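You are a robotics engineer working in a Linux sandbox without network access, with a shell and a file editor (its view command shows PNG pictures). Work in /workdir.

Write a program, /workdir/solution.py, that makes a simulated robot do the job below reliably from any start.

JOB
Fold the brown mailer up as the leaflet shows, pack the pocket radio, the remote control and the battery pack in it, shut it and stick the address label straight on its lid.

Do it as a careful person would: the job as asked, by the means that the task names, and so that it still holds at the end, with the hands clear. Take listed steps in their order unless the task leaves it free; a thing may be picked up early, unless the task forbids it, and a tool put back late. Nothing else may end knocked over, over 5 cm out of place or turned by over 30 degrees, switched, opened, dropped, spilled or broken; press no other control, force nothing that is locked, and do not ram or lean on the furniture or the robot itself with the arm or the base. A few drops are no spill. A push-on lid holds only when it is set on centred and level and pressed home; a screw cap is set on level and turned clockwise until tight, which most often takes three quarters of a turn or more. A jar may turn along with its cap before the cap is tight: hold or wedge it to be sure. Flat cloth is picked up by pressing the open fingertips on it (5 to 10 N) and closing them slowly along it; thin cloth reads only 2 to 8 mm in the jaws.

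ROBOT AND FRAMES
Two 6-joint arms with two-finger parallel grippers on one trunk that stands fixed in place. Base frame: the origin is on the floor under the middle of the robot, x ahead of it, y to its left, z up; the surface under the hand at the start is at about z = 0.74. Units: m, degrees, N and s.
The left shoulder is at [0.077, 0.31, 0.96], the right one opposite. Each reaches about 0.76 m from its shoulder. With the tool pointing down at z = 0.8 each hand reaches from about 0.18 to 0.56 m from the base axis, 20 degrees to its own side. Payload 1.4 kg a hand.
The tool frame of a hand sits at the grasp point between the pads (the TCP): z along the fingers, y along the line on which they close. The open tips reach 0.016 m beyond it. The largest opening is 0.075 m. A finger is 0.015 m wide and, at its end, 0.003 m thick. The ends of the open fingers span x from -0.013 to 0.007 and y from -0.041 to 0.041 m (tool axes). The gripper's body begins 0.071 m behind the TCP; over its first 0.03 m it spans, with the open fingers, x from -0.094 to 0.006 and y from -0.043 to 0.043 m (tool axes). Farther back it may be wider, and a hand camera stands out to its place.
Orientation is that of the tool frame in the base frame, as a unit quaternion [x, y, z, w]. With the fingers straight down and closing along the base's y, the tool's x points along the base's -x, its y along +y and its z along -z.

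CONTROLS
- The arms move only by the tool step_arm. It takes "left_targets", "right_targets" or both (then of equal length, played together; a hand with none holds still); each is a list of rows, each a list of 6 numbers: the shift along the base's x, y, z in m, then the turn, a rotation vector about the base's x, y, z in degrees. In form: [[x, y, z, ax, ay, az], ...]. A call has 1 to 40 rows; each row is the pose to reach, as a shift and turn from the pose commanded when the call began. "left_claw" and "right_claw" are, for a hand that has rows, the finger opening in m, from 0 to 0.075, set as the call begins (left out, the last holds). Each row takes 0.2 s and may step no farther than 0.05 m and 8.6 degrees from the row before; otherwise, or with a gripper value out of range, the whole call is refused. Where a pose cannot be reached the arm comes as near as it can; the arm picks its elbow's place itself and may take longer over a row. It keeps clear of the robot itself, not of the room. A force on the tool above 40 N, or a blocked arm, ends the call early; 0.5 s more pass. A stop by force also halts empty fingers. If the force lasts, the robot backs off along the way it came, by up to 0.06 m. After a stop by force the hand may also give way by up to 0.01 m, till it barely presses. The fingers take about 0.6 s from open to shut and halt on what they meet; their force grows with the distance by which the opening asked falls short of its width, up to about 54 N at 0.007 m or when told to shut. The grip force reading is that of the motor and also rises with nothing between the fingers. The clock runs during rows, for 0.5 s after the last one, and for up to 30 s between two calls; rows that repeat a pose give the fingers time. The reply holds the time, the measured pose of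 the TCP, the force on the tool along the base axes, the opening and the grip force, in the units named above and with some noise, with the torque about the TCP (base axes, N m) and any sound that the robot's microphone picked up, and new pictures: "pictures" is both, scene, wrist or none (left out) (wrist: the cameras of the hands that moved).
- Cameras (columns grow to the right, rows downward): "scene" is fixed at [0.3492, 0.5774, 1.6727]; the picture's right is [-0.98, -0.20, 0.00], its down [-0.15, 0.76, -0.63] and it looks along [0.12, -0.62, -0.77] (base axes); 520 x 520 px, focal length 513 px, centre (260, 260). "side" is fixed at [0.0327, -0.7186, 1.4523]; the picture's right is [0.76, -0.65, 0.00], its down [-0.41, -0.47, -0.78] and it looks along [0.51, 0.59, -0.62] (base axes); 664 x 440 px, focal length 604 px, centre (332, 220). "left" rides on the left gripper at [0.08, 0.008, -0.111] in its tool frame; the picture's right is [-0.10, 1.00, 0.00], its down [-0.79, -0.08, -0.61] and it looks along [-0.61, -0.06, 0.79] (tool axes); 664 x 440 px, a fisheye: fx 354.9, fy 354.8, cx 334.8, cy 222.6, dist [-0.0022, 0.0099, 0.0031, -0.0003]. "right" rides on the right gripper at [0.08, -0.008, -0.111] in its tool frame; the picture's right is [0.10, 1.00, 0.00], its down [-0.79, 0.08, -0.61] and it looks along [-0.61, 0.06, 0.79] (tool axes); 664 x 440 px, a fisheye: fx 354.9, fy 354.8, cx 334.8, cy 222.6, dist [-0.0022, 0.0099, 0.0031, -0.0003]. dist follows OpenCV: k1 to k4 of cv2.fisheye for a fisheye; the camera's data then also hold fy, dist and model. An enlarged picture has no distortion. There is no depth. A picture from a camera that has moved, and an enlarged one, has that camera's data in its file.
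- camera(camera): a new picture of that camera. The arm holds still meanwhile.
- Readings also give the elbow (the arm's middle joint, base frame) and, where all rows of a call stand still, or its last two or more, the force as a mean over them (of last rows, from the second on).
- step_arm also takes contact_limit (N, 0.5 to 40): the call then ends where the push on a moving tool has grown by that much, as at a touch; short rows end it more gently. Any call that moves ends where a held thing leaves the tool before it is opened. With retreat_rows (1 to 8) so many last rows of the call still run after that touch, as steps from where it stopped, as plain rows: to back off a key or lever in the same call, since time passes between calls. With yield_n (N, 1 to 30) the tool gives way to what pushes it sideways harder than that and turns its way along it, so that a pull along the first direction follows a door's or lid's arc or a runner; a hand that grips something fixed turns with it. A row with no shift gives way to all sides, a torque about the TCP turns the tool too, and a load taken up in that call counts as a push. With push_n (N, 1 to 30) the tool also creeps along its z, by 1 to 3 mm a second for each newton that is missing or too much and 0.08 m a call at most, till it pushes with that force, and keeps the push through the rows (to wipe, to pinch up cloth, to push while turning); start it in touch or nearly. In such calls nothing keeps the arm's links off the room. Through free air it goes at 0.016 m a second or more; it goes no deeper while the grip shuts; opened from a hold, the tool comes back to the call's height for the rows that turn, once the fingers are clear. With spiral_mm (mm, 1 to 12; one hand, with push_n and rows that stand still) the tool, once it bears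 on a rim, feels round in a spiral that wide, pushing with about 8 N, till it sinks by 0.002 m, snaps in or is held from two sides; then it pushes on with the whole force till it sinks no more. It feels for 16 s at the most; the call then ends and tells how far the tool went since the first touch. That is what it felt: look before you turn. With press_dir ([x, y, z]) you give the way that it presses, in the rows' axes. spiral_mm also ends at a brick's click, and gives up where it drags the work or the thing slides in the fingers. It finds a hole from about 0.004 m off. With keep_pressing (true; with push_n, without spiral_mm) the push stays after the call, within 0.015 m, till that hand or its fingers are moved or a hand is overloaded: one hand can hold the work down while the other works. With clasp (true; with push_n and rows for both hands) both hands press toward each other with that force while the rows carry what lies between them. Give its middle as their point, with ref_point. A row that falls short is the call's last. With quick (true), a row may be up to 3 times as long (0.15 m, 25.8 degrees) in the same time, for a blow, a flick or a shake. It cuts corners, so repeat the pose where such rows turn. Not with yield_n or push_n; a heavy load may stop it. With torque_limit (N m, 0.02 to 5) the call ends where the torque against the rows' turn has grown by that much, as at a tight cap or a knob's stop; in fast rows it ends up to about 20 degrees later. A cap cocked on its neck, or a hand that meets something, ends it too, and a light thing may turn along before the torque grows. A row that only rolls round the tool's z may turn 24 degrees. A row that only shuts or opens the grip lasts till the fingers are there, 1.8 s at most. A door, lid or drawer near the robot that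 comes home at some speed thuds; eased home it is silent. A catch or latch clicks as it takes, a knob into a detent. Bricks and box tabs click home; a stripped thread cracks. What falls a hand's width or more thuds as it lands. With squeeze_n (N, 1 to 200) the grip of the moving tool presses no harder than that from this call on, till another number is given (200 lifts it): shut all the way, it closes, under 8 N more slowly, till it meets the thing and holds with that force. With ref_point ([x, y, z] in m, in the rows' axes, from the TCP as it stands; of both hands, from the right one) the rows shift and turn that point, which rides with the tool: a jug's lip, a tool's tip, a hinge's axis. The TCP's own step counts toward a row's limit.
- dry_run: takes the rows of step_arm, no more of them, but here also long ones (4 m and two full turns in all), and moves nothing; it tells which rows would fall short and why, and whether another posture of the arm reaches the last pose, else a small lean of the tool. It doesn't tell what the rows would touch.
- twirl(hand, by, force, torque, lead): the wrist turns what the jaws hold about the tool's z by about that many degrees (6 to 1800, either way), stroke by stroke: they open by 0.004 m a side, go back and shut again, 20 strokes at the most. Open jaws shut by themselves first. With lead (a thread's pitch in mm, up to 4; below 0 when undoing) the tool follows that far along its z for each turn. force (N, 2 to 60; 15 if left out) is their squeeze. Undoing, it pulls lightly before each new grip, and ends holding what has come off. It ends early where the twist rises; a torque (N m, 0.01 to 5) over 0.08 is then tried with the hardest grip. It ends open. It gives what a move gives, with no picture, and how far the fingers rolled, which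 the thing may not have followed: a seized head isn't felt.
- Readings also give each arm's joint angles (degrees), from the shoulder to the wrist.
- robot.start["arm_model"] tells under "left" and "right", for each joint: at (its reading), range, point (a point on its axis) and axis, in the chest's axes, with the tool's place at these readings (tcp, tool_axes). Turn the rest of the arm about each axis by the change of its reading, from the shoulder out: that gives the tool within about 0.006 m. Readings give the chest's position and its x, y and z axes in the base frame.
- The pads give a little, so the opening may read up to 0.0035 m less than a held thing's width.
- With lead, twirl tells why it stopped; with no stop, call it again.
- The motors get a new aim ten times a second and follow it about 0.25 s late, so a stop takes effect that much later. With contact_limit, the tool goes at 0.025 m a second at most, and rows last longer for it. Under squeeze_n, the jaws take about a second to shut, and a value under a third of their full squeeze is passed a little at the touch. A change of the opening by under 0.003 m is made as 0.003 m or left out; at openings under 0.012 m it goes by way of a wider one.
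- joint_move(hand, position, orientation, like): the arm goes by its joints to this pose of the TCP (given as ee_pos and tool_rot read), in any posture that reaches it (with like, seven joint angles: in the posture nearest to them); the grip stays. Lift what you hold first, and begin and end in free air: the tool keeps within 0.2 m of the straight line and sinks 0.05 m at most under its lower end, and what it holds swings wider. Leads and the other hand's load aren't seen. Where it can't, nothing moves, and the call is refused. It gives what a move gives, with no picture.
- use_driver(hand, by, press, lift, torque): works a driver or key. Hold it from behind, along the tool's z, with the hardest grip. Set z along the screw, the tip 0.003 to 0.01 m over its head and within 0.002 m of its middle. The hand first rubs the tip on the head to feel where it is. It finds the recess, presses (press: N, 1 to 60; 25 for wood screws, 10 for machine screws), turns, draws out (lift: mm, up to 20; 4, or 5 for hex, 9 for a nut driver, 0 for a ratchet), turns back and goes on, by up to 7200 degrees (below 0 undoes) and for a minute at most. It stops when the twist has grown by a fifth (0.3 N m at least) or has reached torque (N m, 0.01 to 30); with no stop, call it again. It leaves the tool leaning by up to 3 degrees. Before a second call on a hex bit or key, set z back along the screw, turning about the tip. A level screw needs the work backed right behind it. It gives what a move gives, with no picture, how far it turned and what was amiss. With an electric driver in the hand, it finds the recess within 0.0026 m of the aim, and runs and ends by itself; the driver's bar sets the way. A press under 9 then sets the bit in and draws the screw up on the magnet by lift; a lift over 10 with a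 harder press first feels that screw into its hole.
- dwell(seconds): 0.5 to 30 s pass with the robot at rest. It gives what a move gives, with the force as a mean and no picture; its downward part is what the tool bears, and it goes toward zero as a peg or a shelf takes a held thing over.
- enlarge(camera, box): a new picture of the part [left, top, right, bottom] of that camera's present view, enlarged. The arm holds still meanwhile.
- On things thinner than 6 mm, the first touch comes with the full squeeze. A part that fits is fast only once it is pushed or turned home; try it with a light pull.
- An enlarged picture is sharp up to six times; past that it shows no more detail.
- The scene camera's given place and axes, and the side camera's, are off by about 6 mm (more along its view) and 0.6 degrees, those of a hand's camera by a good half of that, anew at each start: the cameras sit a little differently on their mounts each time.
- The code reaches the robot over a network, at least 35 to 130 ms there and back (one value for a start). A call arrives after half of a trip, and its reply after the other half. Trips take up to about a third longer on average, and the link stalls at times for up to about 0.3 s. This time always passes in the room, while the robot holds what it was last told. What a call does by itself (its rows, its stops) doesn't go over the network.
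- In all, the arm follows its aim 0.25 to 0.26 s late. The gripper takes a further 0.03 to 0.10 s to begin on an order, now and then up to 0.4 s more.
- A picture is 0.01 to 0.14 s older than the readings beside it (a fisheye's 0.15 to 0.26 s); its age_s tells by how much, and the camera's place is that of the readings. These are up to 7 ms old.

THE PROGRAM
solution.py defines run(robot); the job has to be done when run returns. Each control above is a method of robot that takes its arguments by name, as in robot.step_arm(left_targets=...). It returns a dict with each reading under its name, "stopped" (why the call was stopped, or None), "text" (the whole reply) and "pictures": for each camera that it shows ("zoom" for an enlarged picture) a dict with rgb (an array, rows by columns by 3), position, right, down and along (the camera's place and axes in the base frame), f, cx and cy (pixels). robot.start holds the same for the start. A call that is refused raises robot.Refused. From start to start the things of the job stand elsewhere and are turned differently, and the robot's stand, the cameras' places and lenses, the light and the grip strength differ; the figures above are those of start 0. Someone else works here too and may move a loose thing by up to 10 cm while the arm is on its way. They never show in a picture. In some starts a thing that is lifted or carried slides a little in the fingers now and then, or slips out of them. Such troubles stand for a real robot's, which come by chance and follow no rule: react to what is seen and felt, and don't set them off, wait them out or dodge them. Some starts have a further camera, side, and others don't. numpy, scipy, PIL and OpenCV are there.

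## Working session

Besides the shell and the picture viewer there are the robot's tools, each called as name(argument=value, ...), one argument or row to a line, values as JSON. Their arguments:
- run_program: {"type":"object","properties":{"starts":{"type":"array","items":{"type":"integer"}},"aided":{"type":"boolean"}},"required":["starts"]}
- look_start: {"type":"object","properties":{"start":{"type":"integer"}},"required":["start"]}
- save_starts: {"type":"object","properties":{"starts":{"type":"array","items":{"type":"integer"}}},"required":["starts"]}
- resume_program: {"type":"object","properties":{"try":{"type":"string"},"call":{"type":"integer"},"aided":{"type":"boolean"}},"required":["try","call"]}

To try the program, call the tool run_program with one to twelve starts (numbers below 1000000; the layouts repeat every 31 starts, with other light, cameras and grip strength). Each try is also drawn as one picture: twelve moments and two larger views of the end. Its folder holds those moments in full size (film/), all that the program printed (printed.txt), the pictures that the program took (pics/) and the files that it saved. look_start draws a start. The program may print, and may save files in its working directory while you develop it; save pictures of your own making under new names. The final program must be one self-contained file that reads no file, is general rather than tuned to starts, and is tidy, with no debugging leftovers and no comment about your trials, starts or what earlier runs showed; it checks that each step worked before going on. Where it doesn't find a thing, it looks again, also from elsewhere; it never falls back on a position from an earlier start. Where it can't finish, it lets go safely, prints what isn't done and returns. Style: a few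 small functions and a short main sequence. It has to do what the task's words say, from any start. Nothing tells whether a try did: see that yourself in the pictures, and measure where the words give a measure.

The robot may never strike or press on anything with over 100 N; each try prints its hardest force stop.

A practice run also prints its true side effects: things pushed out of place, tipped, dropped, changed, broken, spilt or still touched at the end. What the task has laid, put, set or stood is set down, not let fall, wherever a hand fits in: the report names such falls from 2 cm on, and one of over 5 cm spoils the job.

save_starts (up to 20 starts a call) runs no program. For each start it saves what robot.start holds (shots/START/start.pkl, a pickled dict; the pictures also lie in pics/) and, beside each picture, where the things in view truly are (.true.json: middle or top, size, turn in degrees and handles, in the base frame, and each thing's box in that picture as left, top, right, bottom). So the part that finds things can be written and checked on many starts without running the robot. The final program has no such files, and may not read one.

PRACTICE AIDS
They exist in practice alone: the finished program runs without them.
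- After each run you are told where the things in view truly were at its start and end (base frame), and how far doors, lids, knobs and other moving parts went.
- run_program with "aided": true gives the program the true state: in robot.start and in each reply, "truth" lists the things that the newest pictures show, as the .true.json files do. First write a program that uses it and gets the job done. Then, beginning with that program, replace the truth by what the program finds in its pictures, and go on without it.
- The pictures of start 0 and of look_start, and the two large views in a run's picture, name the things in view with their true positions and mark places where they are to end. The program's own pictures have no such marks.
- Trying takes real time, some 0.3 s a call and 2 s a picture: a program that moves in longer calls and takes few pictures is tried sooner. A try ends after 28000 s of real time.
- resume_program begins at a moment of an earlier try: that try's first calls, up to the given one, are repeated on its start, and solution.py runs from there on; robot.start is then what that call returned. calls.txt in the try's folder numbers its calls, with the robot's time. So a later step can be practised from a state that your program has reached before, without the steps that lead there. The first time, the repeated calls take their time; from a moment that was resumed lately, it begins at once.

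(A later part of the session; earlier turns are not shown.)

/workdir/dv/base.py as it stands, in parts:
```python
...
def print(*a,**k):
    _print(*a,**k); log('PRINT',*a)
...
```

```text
truly, parts that move: brown mailer left front ear turns from 90 (shut) to 0 (open) degrees: -0 at the start, -78.2 to 166.1 on the way, 89.5 at the end; brown mailer left wall top turns from 90 (shut) to 0 (open) degrees: 0 at the start, -0.1 to 99 on the way, 85 at the end; brown mailer left inner wall turns from 90 (shut) to 0 (open) degrees: 0 at the start, -0.1 to 110.5 on the way, 94.4 at the end; brown mailer left outer wall turns from 90 (shut) to 0 (open) degrees: -0 at the start, -0 to 90.4 on the way, 89.6 at the end; brown mailer front wall turns from 90 (shut) to 0 (open) degrees: -0 at the start, -1.2 to 161.2 on the way, 89.3 at the end; brown mailer left back ear turns from 90 (shut) to 0 (open) degrees: 0 at the start, 0 to 144.6 on the way, 89.5 at the end; brown mailer right inner wall turns from 90 (shut) to 0 (open) degrees: 0 at the start, -0.3 to 111.2 on the way, 93.6 at the end; brown mailer right wall top turns from 90 (shut) to 0 (open) degrees: 0 at the start, -0.3 to 99.4 on the way, 85.8 at the end
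the mailer is folded, packed, shut and labelled

start 1051: the program ran to its end; ended at 900 s after 484 calls; force stops 0; side effects: none; picture: runs/171_start1051/film.png
truly, at the start (base frame, m): brown mailer middle [0.309, -0.168, 0.741], turned -108.0 degrees; pocket radio middle [0.304, 0.187, 0.748], turned -80.0 degrees; brown mailer inside top [0.313, -0.169, 0.743], turned -108.0 degrees; remote control middle [0.382, 0.184, 0.748], turned -93.0 degrees; battery pack middle [0.452, 0.171, 0.748], turned -108.0 degrees; address label middle [0.458, -0.49, 0.815], turned -64.0 degrees; brown mailer back wall middle [0.393, -0.195, 0.741], turned to -0.0 degrees (shut 90.0, open 0.0); brown mailer right back ear middle [0.354, -0.308, 0.741], turned to 0.0 degrees (shut 90.0, open 0.0); brown mailer right outer wall middle [0.268, -0.294, 0.741], turned to -0.0 degrees (shut 90.0, open 0.0); brown mailer lid middle [0.475, -0.222, 0.741], turned to -0.0 degrees (shut 90.0, open 0.0); brown mailer front wall middle [0.226, -0.14, 0.741], turned to 0.0 degrees (shut 90.0, open 0.0); brown mailer left back ear middle [0.429, -0.082, 0.741], turned to 0.0 degrees (shut 90.0, open 0.0); brown mailer left outer wall middle [0.351, -0.042, 0.741], turned to -0.0 degrees (shut 90.0, open 0.0); brown mailer right wall top middle [0.256, -0.329, 0.741], turned to 0.0 degrees (shut 90.0, open 0.0); brown mailer right lid wing middle [0.439, -0.329, 0.741], turned to 0.0 degrees (shut 90.0, open 0.0); brown mailer right front ear middle [0.19, -0.253, 0.741], turned to -0.0 degrees (shut 90.0, open 0.0)
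truly, at the end (base frame, m): brown mailer middle [0.438, 0.0, 0.741], turned -60.0 degrees; brown mailer inside top [0.442, 0.002, 0.743], turned -60.0 degrees; remote control middle [0.443, 0.003, 0.767], turned -61.0 degrees; battery pack middle [0.444, 0.005, 0.782], turned -60.0 degrees; address label middle [0.446, -0.023, 0.809], turned -62.0 degrees; brown mailer left wall top middle [0.391, 0.083, 0.81], turned to 83.7 degrees (shut 90.0, open 0.0); brown mailer right wall top middle [0.485, -0.083, 0.81], turned to 84.7 degrees (shut 90.0, open 0.0); brown mailer right front ear middle [0.459, -0.098, 0.774], turned to 89.5 degrees (shut 90.0, open 0.0); brown mailer left back ear middle [0.417, 0.097, 0.774], turned to 89.5 degrees (shut 90.0, open 0.0); brown mailer left outer wall middle [0.39, 0.085, 0.776], turned to 89.6 degrees (shut 90.0, open 0.0); brown mailer left lid wing middle [0.396, 0.077, 0.782], turned to 89.1 degrees (shut 90.0, open 0.0); brown mailer left inner wall middle [0.393, 0.079, 0.777], turned to 95.6 degrees (shut 90.0, open 0.0); brown mailer right outer wall middle [0.487, -0.086, 0.776], turned to 89.6 degrees (shut 90.0, open 0.0); brown mailer right lid wing middle [0.483, -0.075, 0.782], turned to 89.1 degrees (shut 90.0, open 0.0); brown mailer right inner wall middle [0.484, -0.08, 0.777], turned to 94.6 degrees (shut 90.0, open 0.0); brown mailer left front ear middle [0.365, 0.067, 0.774], turned to 89.5 degrees (shut 90.0, open 0.0)
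truly, parts that move: brown mailer back wall turns from 90 (shut) to 0 (open) degrees: -0 at the start, -0.2 to 109.1 on the way, 91.1 at the end; brown mailer right back ear turns from 90 (shut) to 0 (open) degrees: 0 at the start, 0 to 149.1 on the way, 89.5 at the end; brown mailer right outer wall turns from 90 (shut) to 0 (open) degrees: -0 at the start, -0 to 90.4 on the way, 89.6 at the end; brown mailer lid turns from 90 (shut) to 0 (open) degrees: -0 at the start, -0 to 91.5 on the way, 91.4 at the end; brown mailer front wall turns from 90 (shut) to 0 (open) degrees: 0 at the start, -0.3 to 161.5 on the way, 89.3 at the end; brown mailer left back ear turns from 90 (shut) to 0 (open) degrees: 0 at the start, 0 to 143.6 on the way, 89.5 at the end; brown mailer left outer wall turns from 90 (shut) to 0 (open) degrees: -0 at the start, -0 to 90.4 on the way, 89.6 at the end; brown mailer right wall top turns from 90 (shut) to 0 (open) degrees: 0 at the start, -0.2 to 99.4 on the way, 84.7 at the end
the mailer is folded, packed, shut and labelled

start 1052: the program ran to its end; ended at 857 s after 484 calls; force stops 0; side effects: none; picture: runs/171_start1052/film.png
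truly, at the start (base frame, m): brown mailer middle [0.378, -0.037, 0.741], turned -105.0 degrees; pocket radio middle [0.326, 0.247, 0.748], turned -113.0 degrees; brown mailer inside top [0.382, -0.038, 0.743], turned -105.0 degrees; remote control middle [0.417, 0.302, 0.748], turned -98.0 degrees; battery pack middle [0.5, 0.259, 0.748], turned -63.0 degrees; address label middle [0.434, -0.381, 0.815], turned -72.0 degrees; brown mailer left front ear middle [0.326, 0.1, 0.741], turned to -0.0 degrees (shut 90.0, open 0.0); brown mailer left inner wall middle [0.433, 0.162, 0.741], turned to 0.0 degrees (shut 90.0, open 0.0); brown mailer left wall top middle [0.423, 0.127, 0.741], turned to 0.0 degrees (shut 90.0, open 0.0); brown mailer left outer wall middle [0.413, 0.091, 0.741], turned to -0.0 degrees (shut 90.0, open 0.0); label feeder middle [0.47, -0.37, 0.777], turned -72.0 degrees; brown mailer left back ear middle [0.493, 0.055, 0.741], turned to 0.0 degrees (shut 90.0, open 0.0); brown mailer front wall middle [0.294, -0.014, 0.741], turned to 0.0 degrees (shut 90.0, open 0.0); brown mailer right inner wall middle [0.324, -0.236, 0.741], turned to 0.0 degrees (shut 90.0, open 0.0); brown mailer right wall top middle [0.333, -0.201, 0.741], turned to 0.0 degrees (shut 90.0, open 0.0); duster middle [0.495, -0.622, 0.761], its own corners [[0.571, -0.57, 0.741], [0.575, -0.648, 0.741], [0.419, -0.657, 0.741], [0.524, -0.58, 0.768]], 23% lying open
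truly, at the end (base frame, m): brown mailer middle [0.425, 0.0, 0.741], turned -71.0 degrees; pocket radio middle [0.431, 0.007, 0.751], turned -71.0 degrees; brown mailer inside top [0.429, 0.002, 0.743], turned -71.0 degrees; remote control middle [0.428, 0.006, 0.767], turned -71.0 degrees; battery pack middle [0.432, 0.004, 0.782], turned -71.0 degrees; address label middle [0.439, -0.02, 0.809], turned -72.0 degrees; brown mailer left wall top middle [0.395, 0.09, 0.81], turned to 84.4 degrees (shut 90.0, open 0.0); brown mailer right wall top middle [0.456, -0.09, 0.81], turned to 85.6 degrees (shut 90.0, open 0.0); brown mailer right front ear middle [0.427, -0.1, 0.774], turned to 89.5 degrees (shut 90.0, open 0.0); brown mailer left outer wall middle [0.394, 0.094, 0.776], turned to 89.6 degrees (shut 90.0, open 0.0); brown mailer left lid wing middle [0.399, 0.084, 0.782], turned to 89.1 degrees (shut 90.0, open 0.0); brown mailer left inner wall middle [0.396, 0.087, 0.777], turned to 95.0 degrees (shut 90.0, open 0.0); brown mailer left back ear middle [0.422, 0.1, 0.774], turned to 89.5 degrees (shut 90.0, open 0.0); brown mailer right outer wall middle [0.457, -0.093, 0.776], turned to 89.6 degrees (shut 90.0, open 0.0); brown mailer right lid wing middle [0.455, -0.082, 0.782], turned to 89.1 degrees (shut 90.0, open 0.0); brown mailer left front ear middle [0.366, 0.08, 0.774], turned to 89.5 degrees (shut 90.0, open 0.0)
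truly, parts that move: brown mailer left front ear turns from 90 (shut) to 0 (open) degrees: -0 at the start, -76.1 to 165.2 on the way, 89.5 at the end; brown mailer left inner wall turns from 90 (shut) to 0 (open) degrees: 0 at the start, 0 to 110.3 on the way, 95 at the end; brown mailer left wall top turns from 90 (shut) to 0 (open) degrees: 0 at the start, -0.1 to 99.1 on the way, 84.4 at the end; brown mailer left outer wall turns from 90 (shut) to 0 (open) degrees: -0 at the start, -0 to 90.4 on the way, 89.6 at the end; brown mailer left back ear turns from 90 (shut) to 0 (open) degrees: 0 at the start, 0 to 142.4 on the way, 89.5 at the end; brown mailer front wall turns from 90 (shut) to 0 (open) degrees: 0 at the start, -0.2 to 160.6 on the way, 89.3 at the end; brown mailer right inner wall turns from 90 (shut) to 0 (open) degrees: 0 at the start, -0.7 to 110.6 on the way, 93.7 at the end; brown mailer right wall top turns from 90 (shut) to 0 (open) degrees: 0 at the start, -0.8 to 99.5 on the way, 85.6 at the end
the mailer is folded, packed, shut and labelled

start 1053: the program ran to its end; ended at 897 s after 485 calls; force stops 0; side effects: none; picture: runs/171_start1053/film.png
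truly, at the start (base frame, m): brown mailer middle [0.42, -0.148, 0.741], turned -92.0 degrees; pocket radio middle [0.349, 0.184, 0.748], turned -79.0 degrees; brown mailer inside top [0.424, -0.149, 0.743], turned -92.0 degrees; remote control middle [0.433, 0.194, 0.748], turned -79.0 degrees; battery pack middle [0.517, 0.112, 0.748], turned -52.0 degrees; address label middle [0.435, -0.468, 0.815], turned -90.0 degrees; brown mailer right front ear middle [0.33, -0.265, 0.741], turned to -0.0 degrees (shut 90.0, open 0.0); brown mailer front wall middle [0.332, -0.146, 0.741], turned to 0.0 degrees (shut 90.0, open 0.0); brown mailer right outer wall middle [0.416, -0.281, 0.741], turned to -0.0 degrees (shut 90.0, open 0.0); brown mailer right wall top middle [0.415, -0.318, 0.741], turned to 0.0 degrees (shut 90.0, open 0.0); brown mailer right inner wall middle [0.414, -0.355, 0.741], turned to 0.0 degrees (shut 90.0, open 0.0); brown mailer right back ear middle [0.503, -0.27, 0.741], turned to 0.0 degrees (shut 90.0, open 0.0); brown mailer left front ear middle [0.337, -0.027, 0.741], turned to -0.0 degrees (shut 90.0, open 0.0); brown mailer back wall middle [0.508, -0.151, 0.741], turned to -0.0 degrees (shut 90.0, open 0.0); brown mailer left outer wall middle [0.424, -0.016, 0.741], turned to -0.0 degrees (shut 90.0, open 0.0); label feeder middle [0.472, -0.468, 0.777], turned -90.0 degrees
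truly, at the end (base frame, m): brown mailer middle [0.43, -0.008, 0.741], turned -72.0 degrees; pocket radio middle [0.433, -0.001, 0.751], turned -72.0 degrees; brown mailer inside top [0.434, -0.006, 0.743], turned -72.0 degrees; remote control middle [0.437, -0.003, 0.767], turned -73.0 degrees; battery pack middle [0.437, -0.001, 0.782], turned -72.0 degrees; address label middle [0.435, -0.026, 0.809], turned -73.0 degrees; brown mailer left wall top middle [0.401, 0.083, 0.81], turned to 85.4 degrees (shut 90.0, open 0.0); brown mailer right wall top middle [0.459, -0.098, 0.81], turned to 84.1 degrees (shut 90.0, open 0.0); brown mailer right front ear middle [0.43, -0.107, 0.774], turned to 89.5 degrees (shut 90.0, open 0.0); brown mailer left outer wall middle [0.4, 0.086, 0.776], turned to 89.6 degrees (shut 90.0, open 0.0); brown mailer left lid wing middle [0.405, 0.076, 0.782], turned to 89.1 degrees (shut 90.0, open 0.0); brown mailer left inner wall middle [0.402, 0.08, 0.777], turned to 94.0 degrees (shut 90.0, open 0.0); brown mailer left back ear middle [0.429, 0.092, 0.774], turned to 89.5 degrees (shut 90.0, open 0.0); brown mailer right outer wall middle [0.46, -0.101, 0.776], turned to 89.6 degrees (shut 90.0, open 0.0); brown mailer right lid wing middle [0.458, -0.09, 0.782], turned to 89.1 degrees (shut 90.0, open 0.0); brown mailer left front ear middle [0.372, 0.074, 0.774], turned to 89.5 degrees (shut 90.0, open 0.0)
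truly, parts that move: brown mailer right front ear turns from 90 (shut) to 0 (open) degrees: -0 at the start, -76.4 to 164.1 on the way, 89.5 at the end; brown mailer front wall turns from 90 (shut) to 0 (open) degrees: 0 at the start, -0.2 to 161.7 on the way, 89.3 at the end; brown mailer right outer wall turns from 90 (shut) to 0 (open) degrees: -0 at the start, -0 to 90.4 on the way, 89.6 at the end; brown mailer right wall top turns from 90 (shut) to 0 (open) degrees: 0 at the start, -0.2 to 99.2 on the way, 84.1 at the end; brown mailer right inner wall turns from 90 (shut) to 0 (open) degrees: 0 at the start, -0.2 to 109.6 on the way, 95.3 at the end; brown mailer right back ear turns from 90 (shut) to 0 (open) degrees: 0 at the start, 0 to 150.3 on the way, 89.5 at the end; brown mailer left front ear turns from 90 (shut) to 0 (open) degrees: -0 at the start, -78.8 to 165.3 on the way, 89.5 at the end; brown mailer back wall turns from 90 (shut) to 0 (open) degrees: -0 at the start, -0.2 to 109.2 on the way, 91.1 at the end
the mailer is folded, packed, shut and labelled

start 1054: the program ran to its end; ended at 913 s after 490 calls; force stops 0; side effects: none; picture: runs/171_start1054/film.png
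truly, at the start (base frame, m): brown mailer middle [0.453, -0.14, 0.741], turned -129.0 degrees; pocket radio middle [0.407, 0.209, 0.748], turned -94.0 degrees; brown mailer inside top [0.456, -0.143, 0.743], turned -129.0 degrees; remote control middle [0.486, 0.251, 0.748], turned -89.0 degrees; battery pack middle [0.594, 0.232, 0.748], turned -75.0 degrees; address label middle [0.534, -0.466, 0.815], turned -98.0 degrees; brown mailer right front ear middle [0.311, -0.179, 0.741], turned to -0.0 degrees (shut 90.0, open 0.0); brown mailer right outer wall middle [0.37, -0.244, 0.741], turned to -0.0 degrees (shut 90.0, open 0.0); brown mailer right wall top middle [0.346, -0.273, 0.741], turned to -0.0 degrees (shut 90.0, open 0.0); brown mailer front wall middle [0.384, -0.085, 0.741], turned to 0.0 degrees (shut 90.0, open 0.0); brown mailer right inner wall middle [0.323, -0.301, 0.741], turned to 0.0 degrees (shut 90.0, open 0.0); brown mailer right back ear middle [0.446, -0.287, 0.741], turned to 0.0 degrees (shut 90.0, open 0.0); brown mailer back wall middle [0.521, -0.195, 0.741], turned to -0.0 degrees (shut 90.0, open 0.0); brown mailer left front ear middle [0.459, 0.007, 0.741], turned to -0.0 degrees (shut 90.0, open 0.0); brown mailer left outer wall middle [0.535, -0.037, 0.741], turned to -0.0 degrees (shut 90.0, open 0.0); brown mailer right lid wing middle [0.518, -0.337, 0.741], turned to 0.0 degrees (shut 90.0, open 0.0)
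truly, at the end (base frame, m): brown mailer middle [0.431, 0.006, 0.741], turned -70.0 degrees; brown mailer inside top [0.435, 0.007, 0.743], turned -70.0 degrees; remote control middle [0.437, 0.012, 0.767], turned -69.0 degrees; battery pack middle [0.438, 0.013, 0.782], turned -164.0 degrees; address label middle [0.439, -0.009, 0.809], turned -70.0 degrees; brown mailer left wall top middle [0.398, 0.095, 0.81], turned to 84.6 degrees (shut 90.0, open 0.0); brown mailer right wall top middle [0.464, -0.084, 0.81], turned to 83.9 degrees (shut 90.0, open 0.0); brown mailer right front ear middle [0.435, -0.094, 0.774], turned to 89.5 degrees (shut 90.0, open 0.0); brown mailer left outer wall middle [0.397, 0.098, 0.776], turned to 89.6 degrees (shut 90.0, open 0.0); brown mailer left lid wing middle [0.402, 0.088, 0.782], turned to 89.1 degrees (shut 90.0, open 0.0); brown mailer left back ear middle [0.425, 0.105, 0.774], turned to 89.5 degrees (shut 90.0, open 0.0); brown mailer left inner wall middle [0.399, 0.091, 0.777], turned to 94.8 degrees (shut 90.0, open 0.0); brown mailer right outer wall middle [0.465, -0.087, 0.776], turned to 89.6 degrees (shut 90.0, open 0.0); brown mailer left front ear middle [0.369, 0.084, 0.774], turned to 89.5 degrees (shut 90.0, open 0.0); brown mailer right lid wing middle [0.463, -0.076, 0.782], turned to 89.1 degrees (shut 90.0, open 0.0); brown mailer right inner wall middle [0.463, -0.08, 0.777], turned to 95.5 degrees (shut 90.0, open 0.0)
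truly, parts that move: brown mailer right front ear turns from 90 (shut) to 0 (open) degrees: -0 at the start, -71.9 to 164.4 on the way, 89.5 at the end; brown mailer right outer wall turns from 90 (shut) to 0 (open) degrees: -0 at the start, -0 to 90.4 on the way, 89.6 at the end; brown mailer right wall top turns from 90 (shut) to 0 (open) degrees: -0 at the start, -0.3 to 99.4 on the way, 83.9 at the end; brown mailer front wall turns from 90 (shut) to 0 (open) degrees: 0 at the start, -0.8 to 160.8 on the way, 89.3 at the end; brown mailer right inner wall turns from 90 (shut) to 0 (open) degrees: 0 at the start, -0.2 to 110.7 on the way, 95.5 at the end; brown mailer right back ear turns from 90 (shut) to 0 (open) degrees: 0 at the start, 0 to 145.8 on the way, 89.5 at the end; brown mailer back wall turns from 90 (shut) to 0 (open) degrees: -0 at the start, -0.2 to 108.6 on the way, 91.1 at the end; brown mailer left front ear turns from 90 (shut) to 0 (open) degrees: -0 at the start, -76.8 to 165.6 on the way, 89.5 at the end
the mailer is folded, packed, shut and labelled

start 1055: the program ran to its end; ended at 864 s after 479 calls; force stops 0; side effects: none; picture: runs/171_start1055/film.png
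truly, at the start (base frame, m): brown mailer middle [0.327, 0.022, 0.741], turned -88.0 degrees; pocket radio middle [0.295, 0.326, 0.748], turned -97.0 degrees; brown mailer inside top [0.331, 0.022, 0.743], turned -88.0 degrees; remote control middle [0.406, 0.359, 0.748], turned -92.0 degrees; battery pack middle [0.472, 0.336, 0.748], turned -71.0 degrees; address label middle [0.389, -0.352, 0.815], turned -75.0 degrees; brown mailer front wall middle [0.239, 0.018, 0.741], turned to 0.0 degrees (shut 90.0, open 0.0); brown mailer right front ear middle [0.245, -0.101, 0.741], turned to -0.0 degrees (shut 90.0, open 0.0); brown mailer right outer wall middle [0.332, -0.111, 0.741], turned to -0.0 degrees (shut 90.0, open 0.0); brown mailer left inner wall middle [0.318, 0.228, 0.741], turned to 0.0 degrees (shut 90.0, open 0.0); brown mailer right wall top middle [0.334, -0.148, 0.741], turned to 0.0 degrees (shut 90.0, open 0.0); brown mailer back wall middle [0.415, 0.025, 0.741], turned to -0.0 degrees (shut 90.0, open 0.0); brown mailer left wall top middle [0.32, 0.191, 0.741], turned to 0.0 degrees (shut 90.0, open 0.0); brown mailer left front ear middle [0.235, 0.137, 0.741], turned to -0.0 degrees (shut 90.0, open 0.0); brown mailer right back ear middle [0.418, -0.093, 0.741], turned to 0.0 degrees (shut 90.0, open 0.0); brown mailer left outer wall middle [0.321, 0.154, 0.741], turned to -0.0 degrees (shut 90.0, open 0.0)
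truly, at the end (base frame, m): brown mailer middle [0.421, -0.002, 0.741], turned -71.0 degrees; pocket radio middle [0.426, 0.002, 0.751], turned -69.0 degrees; brown mailer inside top [0.425, -0.001, 0.743], turned -71.0 degrees; remote control middle [0.425, 0.001, 0.767], turned -70.0 degrees; battery pack middle [0.428, -0.002, 0.782], turned -70.0 degrees; address label middle [0.432, -0.021, 0.809], turned -72.0 degrees; brown mailer left wall top middle [0.39, 0.088, 0.81], turned to 85.5 degrees (shut 90.0, open 0.0); brown mailer right wall top middle [0.452, -0.092, 0.81], turned to 84.9 degrees (shut 90.0, open 0.0); brown mailer right front ear middle [0.423, -0.102, 0.774], turned to 89.5 degrees (shut 90.0, open 0.0); brown mailer left outer wall middle [0.389, 0.091, 0.776], turned to 89.6 degrees (shut 90.0, open 0.0); brown mailer left lid wing middle [0.394, 0.081, 0.782], turned to 89.1 degrees (shut 90.0, open 0.0); brown mailer left inner wall middle [0.391, 0.084, 0.777], turned to 93.8 degrees (shut 90.0, open 0.0); brown mailer left back ear middle [0.418, 0.098, 0.774], turned to 89.5 degrees (shut 90.0, open 0.0); brown mailer right outer wall middle [0.453, -0.095, 0.776], turned to 89.6 degrees (shut 90.0, open 0.0); brown mailer left front ear middle [0.361, 0.078, 0.774], turned to 89.5 degrees (shut 90.0, open 0.0); brown mailer right lid wing middle [0.451, -0.084, 0.782], turned to 89.1 degrees (shut 90.0, open 0.0)
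truly, parts that move: brown mailer front wall turns from 90 (shut) to 0 (open) degrees: 0 at the start, -1.1 to 161 on the way, 89.3 at the end; brown mailer right front ear turns from 90 (shut) to 0 (open) degrees: -0 at the start, -72.1 to 164.8 on the way, 89.5 at the end; brown mailer right outer wall turns from 90 (shut) to 0 (open) degrees: -0 at the start, -3.8 to 90.4 on the way, 89.6 at the end; brown mailer left inner wall turns from 90 (shut) to 0 (open) degrees: 0 at the start, -0.1 to 111 on the way, 93.8 at the end; brown mailer right wall top turns from 90 (shut) to 0 (open) degrees: 0 at the start, -1.6 to 99.5 on the way, 84.9 at the end; brown mailer back wall turns from 90 (shut) to 0 (open) degrees: -0 at the start, -0.1 to 109.2 on the way, 91.1 at the end; brown mailer left wall top turns from 90 (shut) to 0 (open) degrees: 0 at the start, -0.1 to 98.6 on the way, 85.5 at the end; brown mailer left front ear turns from 90 (shut) to 0 (open) degrees: -0 at the start, -77.4 to 165.6 on the way, 89.5 at the end
the mailer is folded, packed, shut and labelled

start 1056: the program ran to its end; ended at 914 s after 504 calls; force stops 0; side effects: none; picture: runs/171_start1056/film.png
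truly, at the start (base frame, m): brown mailer middle [0.409, -0.117, 0.741], turned -87.0 degrees; pocket radio middle [0.41, 0.188, 0.748], turned -93.0 degrees; brown mailer inside top [0.413, -0.117, 0.743], turned -87.0 degrees; remote control middle [0.496, 0.21, 0.748], turned -99.0 degrees; battery pack middle [0.588, 0.145, 0.748], turned -115.0 degrees; address label middle [0.504, -0.5, 0.815], turned -99.0 degrees; brown mailer front wall middle [0.321, -0.121, 0.741], turned to 0.0 degrees (shut 90.0, open 0.0); brown mailer right front ear middle [0.328, -0.24, 0.741], turned to -0.0 degrees (shut 90.0, open 0.0); brown mailer right outer wall middle [0.416, -0.249, 0.741], turned to -0.0 degrees (shut 90.0, open 0.0); brown mailer right wall top middle [0.417, -0.286, 0.741], turned to 0.0 degrees (shut 90.0, open 0.0); brown mailer left front ear middle [0.317, -0.002, 0.741], turned to -0.0 degrees (shut 90.0, open 0.0); brown mailer right inner wall middle [0.419, -0.323, 0.741], turned to 0.0 degrees (shut 90.0, open 0.0); brown mailer back wall middle [0.497, -0.112, 0.741], turned to -0.0 degrees (shut 90.0, open 0.0); brown mailer right back ear middle [0.501, -0.231, 0.741], turned to 0.0 degrees (shut 90.0, open 0.0); brown mailer left outer wall middle [0.402, 0.016, 0.741], turned to -0.0 degrees (shut 90.0, open 0.0); brown mailer left wall top middle [0.4, 0.053, 0.741], turned to 0.0 degrees (shut 90.0, open 0.0)
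truly, at the end (base frame, m): brown mailer middle [0.429, 0.003, 0.741], turned -69.0 degrees; pocket radio middle [0.433, 0.01, 0.751], turned -69.0 degrees; brown mailer inside top [0.433, 0.004, 0.743], turned -69.0 degrees; remote control middle [0.435, 0.006, 0.767], turned -68.0 degrees; battery pack middle [0.436, 0.005, 0.782], turned -159.0 degrees; address label middle [0.439, -0.016, 0.809], turned -70.0 degrees; brown mailer left wall top middle [0.395, 0.092, 0.81], turned to 84.9 degrees (shut 90.0, open 0.0); brown mailer right wall top middle [0.463, -0.086, 0.81], turned to 85.1 degrees (shut 90.0, open 0.0); brown mailer right front ear middle [0.435, -0.097, 0.774], turned to 89.5 degrees (shut 90.0, open 0.0); brown mailer left outer wall middle [0.394, 0.095, 0.776], turned to 89.6 degrees (shut 90.0, open 0.0); brown mailer left lid wing middle [0.4, 0.085, 0.782], turned to 89.1 degrees (shut 90.0, open 0.0); brown mailer left back ear middle [0.423, 0.102, 0.774], turned to 89.5 degrees (shut 90.0, open 0.0); brown mailer left inner wall middle [0.397, 0.088, 0.777], turned to 94.5 degrees (shut 90.0, open 0.0); brown mailer right outer wall middle [0.464, -0.089, 0.776], turned to 89.6 degrees (shut 90.0, open 0.0); brown mailer right lid wing middle [0.462, -0.078, 0.782], turned to 89.1 degrees (shut 90.0, open 0.0); brown mailer left front ear middle [0.367, 0.081, 0.774], turned to 89.5 degrees (shut 90.0, open 0.0)
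truly, parts that move: brown mailer front wall turns from 90 (shut) to 0 (open) degrees: 0 at the start, -1.4 to 160.9 on the way, 89.3 at the end; brown mailer right front ear turns from 90 (shut) to 0 (open) degrees: -0 at the start, -71 to 163.9 on the way, 89.5 at the end; brown mailer right outer wall turns from 90 (shut) to 0 (open) degrees: -0 at the start, -0 to 90.4 on the way, 89.6 at the end; brown mailer right wall top turns from 90 (shut) to 0 (open) degrees: 0 at the start, -0.3 to 99.6 on the way, 85.1 at the end; brown mailer left front ear turns from 90 (shut) to 0 (open) degrees: -0 at the start, -77 to 164.7 on the way, 89.5 at the end; brown mailer right inner wall turns from 90 (shut) to 0 (open) degrees: 0 at the start, -0.2 to 110.8 on the way, 94.3 at the end; brown mailer back wall turns from 90 (shut) to 0 (open) degrees: -0 at the start, -0.2 to 109.8 on the way, 91.1 at the end; brown mailer right back ear turns from 90 (shut) to 0 (open) degrees: 0 at the start, 0 to 145.5 on the way, 89.5 at the end
the mailer is folded, packed, shut and labelled

start 1057: the program ran to its end; ended at 886 s after 482 calls; force stops 0; side effects: none; picture: runs/171_start1057/film.png
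truly, at the start (base frame, m): brown mailer middle [0.389, -0.014, 0.741], turned -63.0 degrees; pocket radio middle [0.341, 0.297, 0.748], turned -126.0 degrees; brown mailer inside top [0.392, -0.012, 0.743], turned -63.0 degrees; remote control middle [0.447, 0.323, 0.748], turned -91.0 degrees; battery pack middle [0.548, 0.297, 0.748], turned -84.0 degrees; address label middle [0.487, -0.307, 0.815], turned -94.0 degrees; brown mailer front wall middle [0.311, -0.054, 0.741], turned to 0.0 degrees (shut 90.0, open 0.0); brown mailer right front ear middle [0.366, -0.159, 0.741], turned to -0.0 degrees (shut 90.0, open 0.0); brown mailer left inner wall middle [0.295, 0.17, 0.741], turned to 0.0 degrees (shut 90.0, open 0.0); brown mailer left wall top middle [0.311, 0.137, 0.741], turned to 0.0 degrees (shut 90.0, open 0.0); brown mailer right outer wall middle [0.449, -0.132, 0.741], turned to -0.0 degrees (shut 90.0, open 0.0); brown mailer left outer wall middle [0.328, 0.104, 0.741], turned to -0.0 degrees (shut 90.0, open 0.0); brown mailer left back ear middle [0.412, 0.131, 0.741], turned to 0.0 degrees (shut 90.0, open 0.0); brown mailer left front ear middle [0.257, 0.052, 0.741], turned to -0.0 degrees (shut 90.0, open 0.0); brown mailer right wall top middle [0.466, -0.165, 0.741], turned to 0.0 degrees (shut 90.0, open 0.0); brown mailer back wall middle [0.467, 0.026, 0.741], turned to -0.0 degrees (shut 90.0, open 0.0)
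truly, at the end (base frame, m): brown mailer middle [0.431, -0.003, 0.741], turned -61.0 degrees; pocket radio middle [0.436, 0.004, 0.751], turned 120.0 degrees; brown mailer inside top [0.435, -0.002, 0.743], turned -61.0 degrees; remote control middle [0.435, 0.002, 0.767], turned -59.0 degrees; battery pack middle [0.435, 0.004, 0.782], turned -60.0 degrees; address label middle [0.438, -0.021, 0.809], turned -62.0 degrees; brown mailer left wall top middle [0.385, 0.079, 0.81], turned to 84.7 degrees (shut 90.0, open 0.0); brown mailer right wall top middle [0.478, -0.086, 0.81], turned to 85.7 degrees (shut 90.0, open 0.0); brown mailer right front ear middle [0.452, -0.101, 0.774], turned to 89.5 degrees (shut 90.0, open 0.0); brown mailer left back ear middle [0.41, 0.094, 0.774], turned to 89.5 degrees (shut 90.0, open 0.0); brown mailer left outer wall middle [0.383, 0.082, 0.776], turned to 89.6 degrees (shut 90.0, open 0.0); brown mailer left lid wing middle [0.39, 0.073, 0.782], turned to 89.1 degrees (shut 90.0, open 0.0); brown mailer left inner wall middle [0.386, 0.076, 0.777], turned to 94.7 degrees (shut 90.0, open 0.0); brown mailer right outer wall middle [0.48, -0.089, 0.776], turned to 89.6 degrees (shut 90.0, open 0.0); brown mailer right lid wing middle [0.476, -0.079, 0.782], turned to 89.1 degrees (shut 90.0, open 0.0); brown mailer right inner wall middle [0.476, -0.083, 0.777], turned to 93.7 degrees (shut 90.0, open 0.0)
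truly, parts that move: brown mailer front wall turns from 90 (shut) to 0 (open) degrees: 0 at the start, -3.2 to 160.7 on the way, 89.3 at the end; brown mailer right front ear turns from 90 (shut) to 0 (open) degrees: -0 at the start, -71 to 164.2 on the way, 89.5 at the end; brown mailer left inner wall turns from 90 (shut) to 0 (open) degrees: 0 at the start, -0.5 to 110.2 on the way, 94.7 at the end; brown mailer left wall top turns from 90 (shut) to 0 (open) degrees: 0 at the start, -0.7 to 98.7 on the way, 84.7 at the end; brown mailer right outer wall turns from 90 (shut) to 0 (open) degrees: -0 at the start, -0 to 90.4 on the way, 89.6 at the end; brown mailer left outer wall turns from 90 (shut) to 0 (open) degrees: -0 at the start, -0 to 90.4 on the way, 89.6 at the end; brown mailer left back ear turns from 90 (shut) to 0 (open) degrees: 0 at the start, 0 to 147.6 on the way, 89.5 at the end; brown mailer left front ear turns from 90 (shut) to 0 (open) degrees: -0 at the start, -76.4 to 164.6 on the way, 89.5 at the end
the mailer is folded, packed, shut and labelled

start 1058: the program ran to its end; ended at 870 s after 483 calls; force stops 0; side effects: none; picture: runs/171_start1058/film.png
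truly, at the start (base frame, m): brown mailer middle [0.308, -0.177, 0.741], turned -99.0 degrees; pocket radio middle [0.282, 0.183, 0.748], turned -70.0 degrees; brown mailer inside top [0.312, -0.178, 0.743], turned -99.0 degrees; remote control middle [0.381, 0.214, 0.748], turned -89.0 degrees; battery pack middle [0.452, 0.145, 0.748], turned -79.0 degrees; address label middle [0.397, -0.51, 0.815], turned -84.0 degrees; brown mailer left inner wall middle [0.342, 0.027, 0.741], turned to 0.0 degrees (shut 90.0, open 0.0); brown mailer left wall top middle [0.336, -0.009, 0.741], turned to 0.0 degrees (shut 90.0, open 0.0); brown mailer left front ear middle [0.242, -0.046, 0.741], turned to -0.0 degrees (shut 90.0, open 0.0); brown mailer left outer wall middle [0.33, -0.046, 0.741], turned to -0.0 degrees (shut 90.0, open 0.0); brown mailer right outer wall middle [0.287, -0.308, 0.741], turned to -0.0 degrees (shut 90.0, open 0.0); brown mailer back wall middle [0.395, -0.191, 0.741], turned to -0.0 degrees (shut 90.0, open 0.0); brown mailer right back ear middle [0.374, -0.308, 0.741], turned to 0.0 degrees (shut 90.0, open 0.0); brown mailer right wall top middle [0.281, -0.345, 0.741], turned to 0.0 degrees (shut 90.0, open 0.0); brown mailer front wall middle [0.222, -0.163, 0.741], turned to 0.0 degrees (shut 90.0, open 0.0); brown mailer right front ear middle [0.204, -0.28, 0.741], turned to -0.0 degrees (shut 90.0, open 0.0)
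truly, at the end (base frame, m): brown mailer middle [0.432, -0.013, 0.741], turned -72.0 degrees; pocket radio middle [0.442, -0.005, 0.751], turned -72.0 degrees; brown mailer inside top [0.435, -0.011, 0.743], turned -72.0 degrees; remote control middle [0.437, -0.009, 0.767], turned -71.0 degrees; battery pack middle [0.441, -0.005, 0.782], turned -71.0 degrees; address label middle [0.436, -0.037, 0.809], turned -73.0 degrees; brown mailer right wall top middle [0.462, -0.103, 0.81], turned to 85.7 degrees (shut 90.0, open 0.0); brown mailer left wall top middle [0.402, 0.078, 0.81], turned to 84.5 degrees (shut 90.0, open 0.0); brown mailer right front ear middle [0.433, -0.113, 0.774], turned to 89.5 degrees (shut 90.0, open 0.0); brown mailer right outer wall middle [0.463, -0.106, 0.776], turned to 89.6 degrees (shut 90.0, open 0.0); brown mailer left outer wall middle [0.4, 0.081, 0.776], turned to 89.6 degrees (shut 90.0, open 0.0); brown mailer right lid wing middle [0.461, -0.095, 0.782], turned to 89.1 degrees (shut 90.0, open 0.0); brown mailer right inner wall middle [0.46, -0.099, 0.777], turned to 93.7 degrees (shut 90.0, open 0.0); brown mailer left lid wing middle [0.406, 0.071, 0.782], turned to 89.1 degrees (shut 90.0, open 0.0); brown mailer left back ear middle [0.429, 0.087, 0.774], turned to 89.5 degrees (shut 90.0, open 0.0); brown mailer left inner wall middle [0.403, 0.074, 0.777], turned to 94.8 degrees (shut 90.0, open 0.0)
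truly, parts that move: brown mailer left inner wall turns from 90 (shut) to 0 (open) degrees: 0 at the start, -0.8 to 111.2 on the way, 94.8 at the end; brown mailer left wall top turns from 90 (shut) to 0 (open) degrees: 0 at the start, -0.9 to 98.1 on the way, 84.5 at the end; brown mailer left front ear turns from 90 (shut) to 0 (open) degrees: -0 at the start, -77.4 to 165.4 on the way, 89.5 at the end; brown mailer left outer wall turns from 90 (shut) to 0 (open) degrees: -0 at the start, -0 to 90.4 on the way, 89.6 at the end; brown mailer right outer wall turns from 90 (shut) to 0 (open) degrees: -0 at the start, -0 to 90.4 on the way, 89.6 at the end; brown mailer back wall turns from 90 (shut) to 0 (open) degrees: -0 at the start, -0.1 to 109.2 on the way, 91.1 at the end; brown mailer right back ear turns from 90 (shut) to 0 (open) degrees: 0 at the start, 0 to 142.8 on the way, 89.5 at the end; brown mailer right wall top turns from 90 (shut) to 0 (open) degrees: 0 at the start, 0 to 99.5 on the way, 85.7 at the end
the mailer is folded, packed, shut and labelled

start 1059: the program ran to its end; ended at 916 s after 491 calls; force stops 0; side effects: none; picture: runs/171_start1059/film.png
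truly, at the start (base frame, m): brown mailer middle [0.434, -0.062, 0.741], turned -76.0 degrees; pocket radio middle [0.39, 0.29, 0.748], turned -102.0 degrees; brown mailer inside top [0.438, -0.061, 0.743], turned -76.0 degrees; remote control middle [0.479, 0.273, 0.748], turned -97.0 degrees; battery pack middle [0.564, 0.252, 0.748], turned -100.0 degrees; address label middle [0.522, -0.347, 0.815], turned -117.0 degrees; brown mailer front wall middle [0.349, -0.083, 0.741], turned to 0.0 degrees (shut 90.0, open 0.0); brown mailer right front ear middle [0.378, -0.198, 0.741], turned to -0.0 degrees (shut 90.0, open 0.0); brown mailer left front ear middle [0.322, 0.033, 0.741], turned to -0.0 degrees (shut 90.0, open 0.0); brown mailer right outer wall middle [0.465, -0.191, 0.741], turned to -0.0 degrees (shut 90.0, open 0.0); brown mailer right wall top middle [0.474, -0.227, 0.741], turned to 0.0 degrees (shut 90.0, open 0.0); brown mailer left outer wall middle [0.403, 0.067, 0.741], turned to -0.0 degrees (shut 90.0, open 0.0); brown mailer back wall middle [0.52, -0.041, 0.741], turned to -0.0 degrees (shut 90.0, open 0.0); brown mailer right inner wall middle [0.483, -0.263, 0.741], turned to 0.0 degrees (shut 90.0, open 0.0); brown mailer left wall top middle [0.394, 0.103, 0.741], turned to 0.0 degrees (shut 90.0, open 0.0); brown mailer right back ear middle [0.546, -0.157, 0.741], turned to 0.0 degrees (shut 90.0, open 0.0)
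truly, at the end (base frame, m): brown mailer middle [0.427, 0.003, 0.741], turned -108.0 degrees; pocket radio middle [0.435, 0.002, 0.751], turned -110.0 degrees; brown mailer inside top [0.431, 0.002, 0.743], turned -108.0 degrees; remote control middle [0.437, 0.004, 0.767], turned -109.0 degrees; battery pack middle [0.436, 0.006, 0.782], turned -111.0 degrees; address label middle [0.422, -0.019, 0.809], turned -108.0 degrees; brown mailer right wall top middle [0.397, -0.087, 0.81], turned to 83.7 degrees (shut 90.0, open 0.0); brown mailer left wall top middle [0.457, 0.094, 0.81], turned to 84.1 degrees (shut 90.0, open 0.0); brown mailer left front ear middle [0.429, 0.103, 0.774], turned to 89.5 degrees (shut 90.0, open 0.0); brown mailer right outer wall middle [0.396, -0.09, 0.776], turned to 89.6 degrees (shut 90.0, open 0.0); brown mailer right lid wing middle [0.401, -0.08, 0.782], turned to 89.1 degrees (shut 90.0, open 0.0); brown mailer right back ear middle [0.425, -0.096, 0.774], turned to 89.5 degrees (shut 90.0, open 0.0); brown mailer right inner wall middle [0.398, -0.083, 0.777], turned to 95.7 degrees (shut 90.0, open 0.0); brown mailer left outer wall middle [0.459, 0.097, 0.776], turned to 89.6 degrees (shut 90.0, open 0.0); brown mailer left lid wing middle [0.457, 0.086, 0.782], turned to 89.1 degrees (shut 90.0, open 0.0); brown mailer left inner wall middle [0.456, 0.09, 0.777], turned to 95.3 degrees (shut 90.0, open 0.0)
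truly, parts that move: brown mailer front wall turns from 90 (shut) to 0 (open) degrees: 0 at the start, -3.9 to 161.3 on the way, 89.3 at the end; brown mailer right front ear turns from 90 (shut) to 0 (open) degrees: -0 at the start, -75 to 163.4 on the way, 89.5 at the end; brown mailer left front ear turns from 90 (shut) to 0 (open) degrees: -0 at the start, -78.4 to 165 on the way, 89.5 at the end; brown mailer right outer wall turns from 90 (shut) to 0 (open) degrees: -0 at the start, -0 to 90.4 on the way, 89.6 at the end; brown mailer right wall top turns from 90 (shut) to 0 (open) degrees: 0 at the start, -0.3 to 99.5 on the way, 83.7 at the end; brown mailer left outer wall turns from 90 (shut) to 0 (open) degrees: -0 at the start, -0.1 to 90.4 on the way, 89.6 at the end; brown mailer back wall turns from 90 (shut) to 0 (open) degrees: -0 at the start, -0.2 to 112.1 on the way, 91.1 at the end; brown mailer right inner wall turns from 90 (shut) to 0 (open) degrees: 0 at the start, -0.2 to 106 on the way, 95.7 at the end
the mailer is folded, packed, shut and labelled
```

```bash
cd /workdir; ls runs/171_start1046 runs/171_start1046/film; python3 - <<'E'
from PIL import Image, ImageDraw
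import glob
fs=sorted(glob.glob('runs/171_start*/film.png'))
im=Image.open(fs[0]); print(im.size)
E
```

```text
runs/171_start1046:
calls.txt
film
film.png
pics
printed.txt
solution.py

runs/171_start1046/film:
00_0s.png
01_44s.png
02_69s.png
03_106s.png
04_157s.png
05_221s.png
06_282s.png
07_398s.png
08_549s.png
09_717s.png
10_798s.png
11_897s.png
(1280, 1000)
```

View /workdir/runs/171_start1047/film.png

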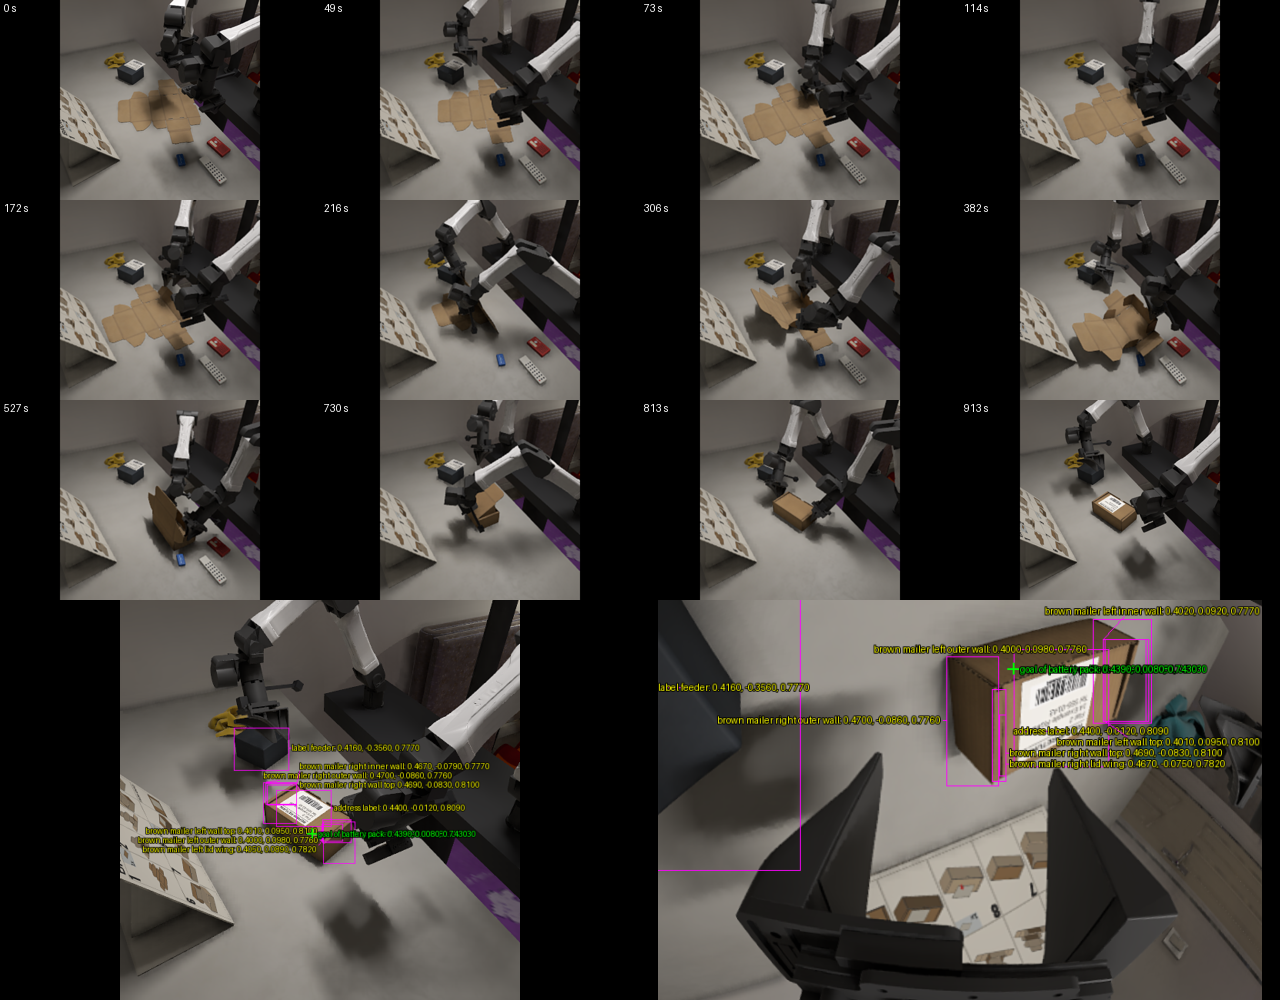

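```bash
cd /workdir && python3 - <<'E'
from PIL import Image, ImageDraw
import glob
fs=sorted(glob.glob('runs/171_start*/film/11_*.png'))
print(Image.open(fs[0]).size)
M=Image.new('RGB',(4*380,3*380))
for i,f in enumerate(fs):
    im=Image.open(f).convert('RGB'); w,h=im.size
    im=im.crop((int(w*.18),int(h*.25),int(w*.93),int(h*1.0))).resize((380,380),Image.LANCZOS)
    ImageDraw.Draw(im).text((4,4),f.split('/')[1],fill=(255,255,0))
    M.paste(im,(i%4*380,i//4*380))
M.save('/tmp/ends171.png')
E
```

```text
(640, 400)
```

View /tmp/ends171.png

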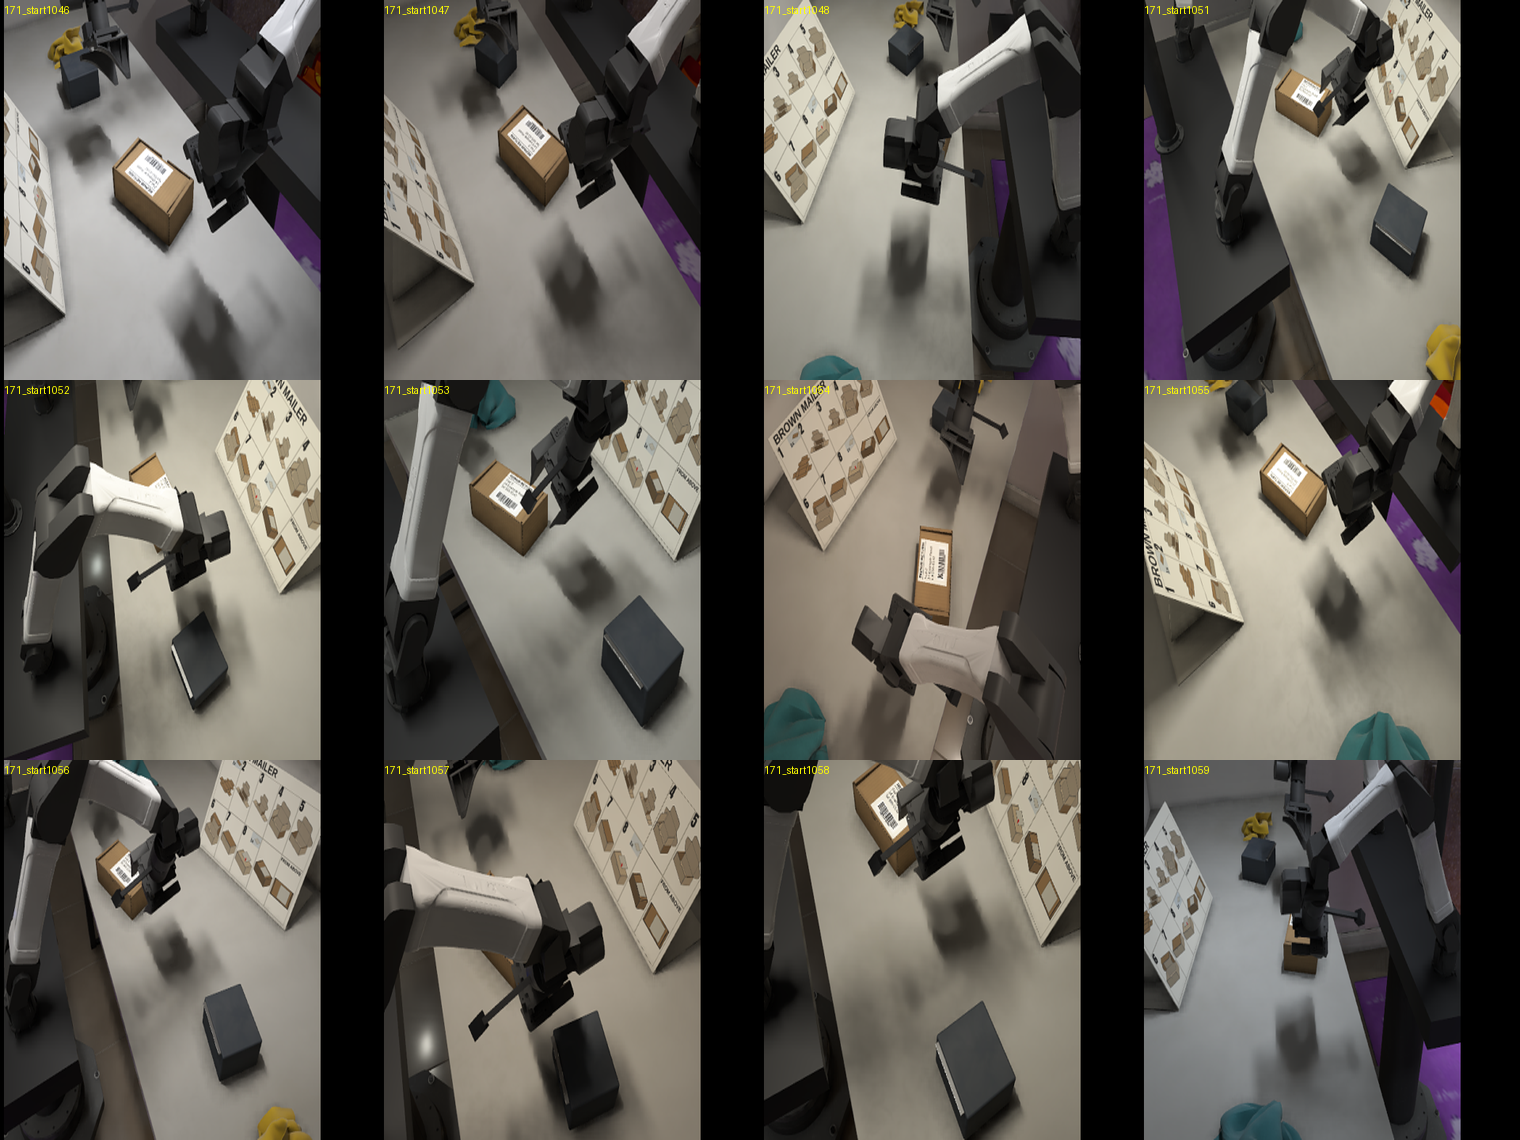

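```bash
cd /workdir && ls runs/171_start1047/pics | grep png | tail -32 | tr '\n' ' '; python3 - <<'E'
from PIL import Image, ImageDraw
import glob
ds=sorted(glob.glob('runs/171_start*'))
M=Image.new('RGB',(4*400,3*265))
for i,d in enumerate(ds):
    f=sorted(glob.glob(d+'/pics/*_left.png'))[-1]
    im=Image.open(f).convert('RGB').resize((400,265),Image.LANCZOS)
    ImageDraw.Draw(im).text((4,4),f[5:],fill=(255,255,0))
    M.paste(im,(i%4*400,i//4*265))
M.save('/tmp/wr171.png')
E
grep -n "def pack\b" -A28 src/p7_pack.py | head -50
```

```text
414_left.png 418_left.png 419_right.png 421_left.png 424_left.png 433_right.png 444_left.png 447_left.png 448_right.png 454_left.png 455_right.png 466_left.png 467_right.png 474_right.png 488_right.png 499_right.png 507_left.png 508_right.png 509_left.png 511_right.png 513_left.png 514_right.png 521_left.png 522_right.png 525_right.png 538_left.png 541_left.png 550_left.png 551_right.png 560_left.png 561_right.png 562_left.png 137:def pack(job):
138-    """Pile the things up in the mailer, the widest first."""
139-    for name, thing in list(job.items.items()):
140-        level = 3 + sum(size[2] for packed, size in SIZES.items() if packed not in job.items)
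141-        if name != job.last_taken or not lies_inside(job, name, level):
142-            shift_box(job, packing_place(job))
143-            find(job, job.left, {name: thing}, thing.place.pose[:2])
144-            grip, job.last_taken = pick(job, name), name
145-            stow(job, name, level, *grip)
146-            if not lies_inside(job, name, level):
147-                raise Trouble(f"the {name} is not in the mailer")
148-        del job.items[name]
149-        job.review()
```

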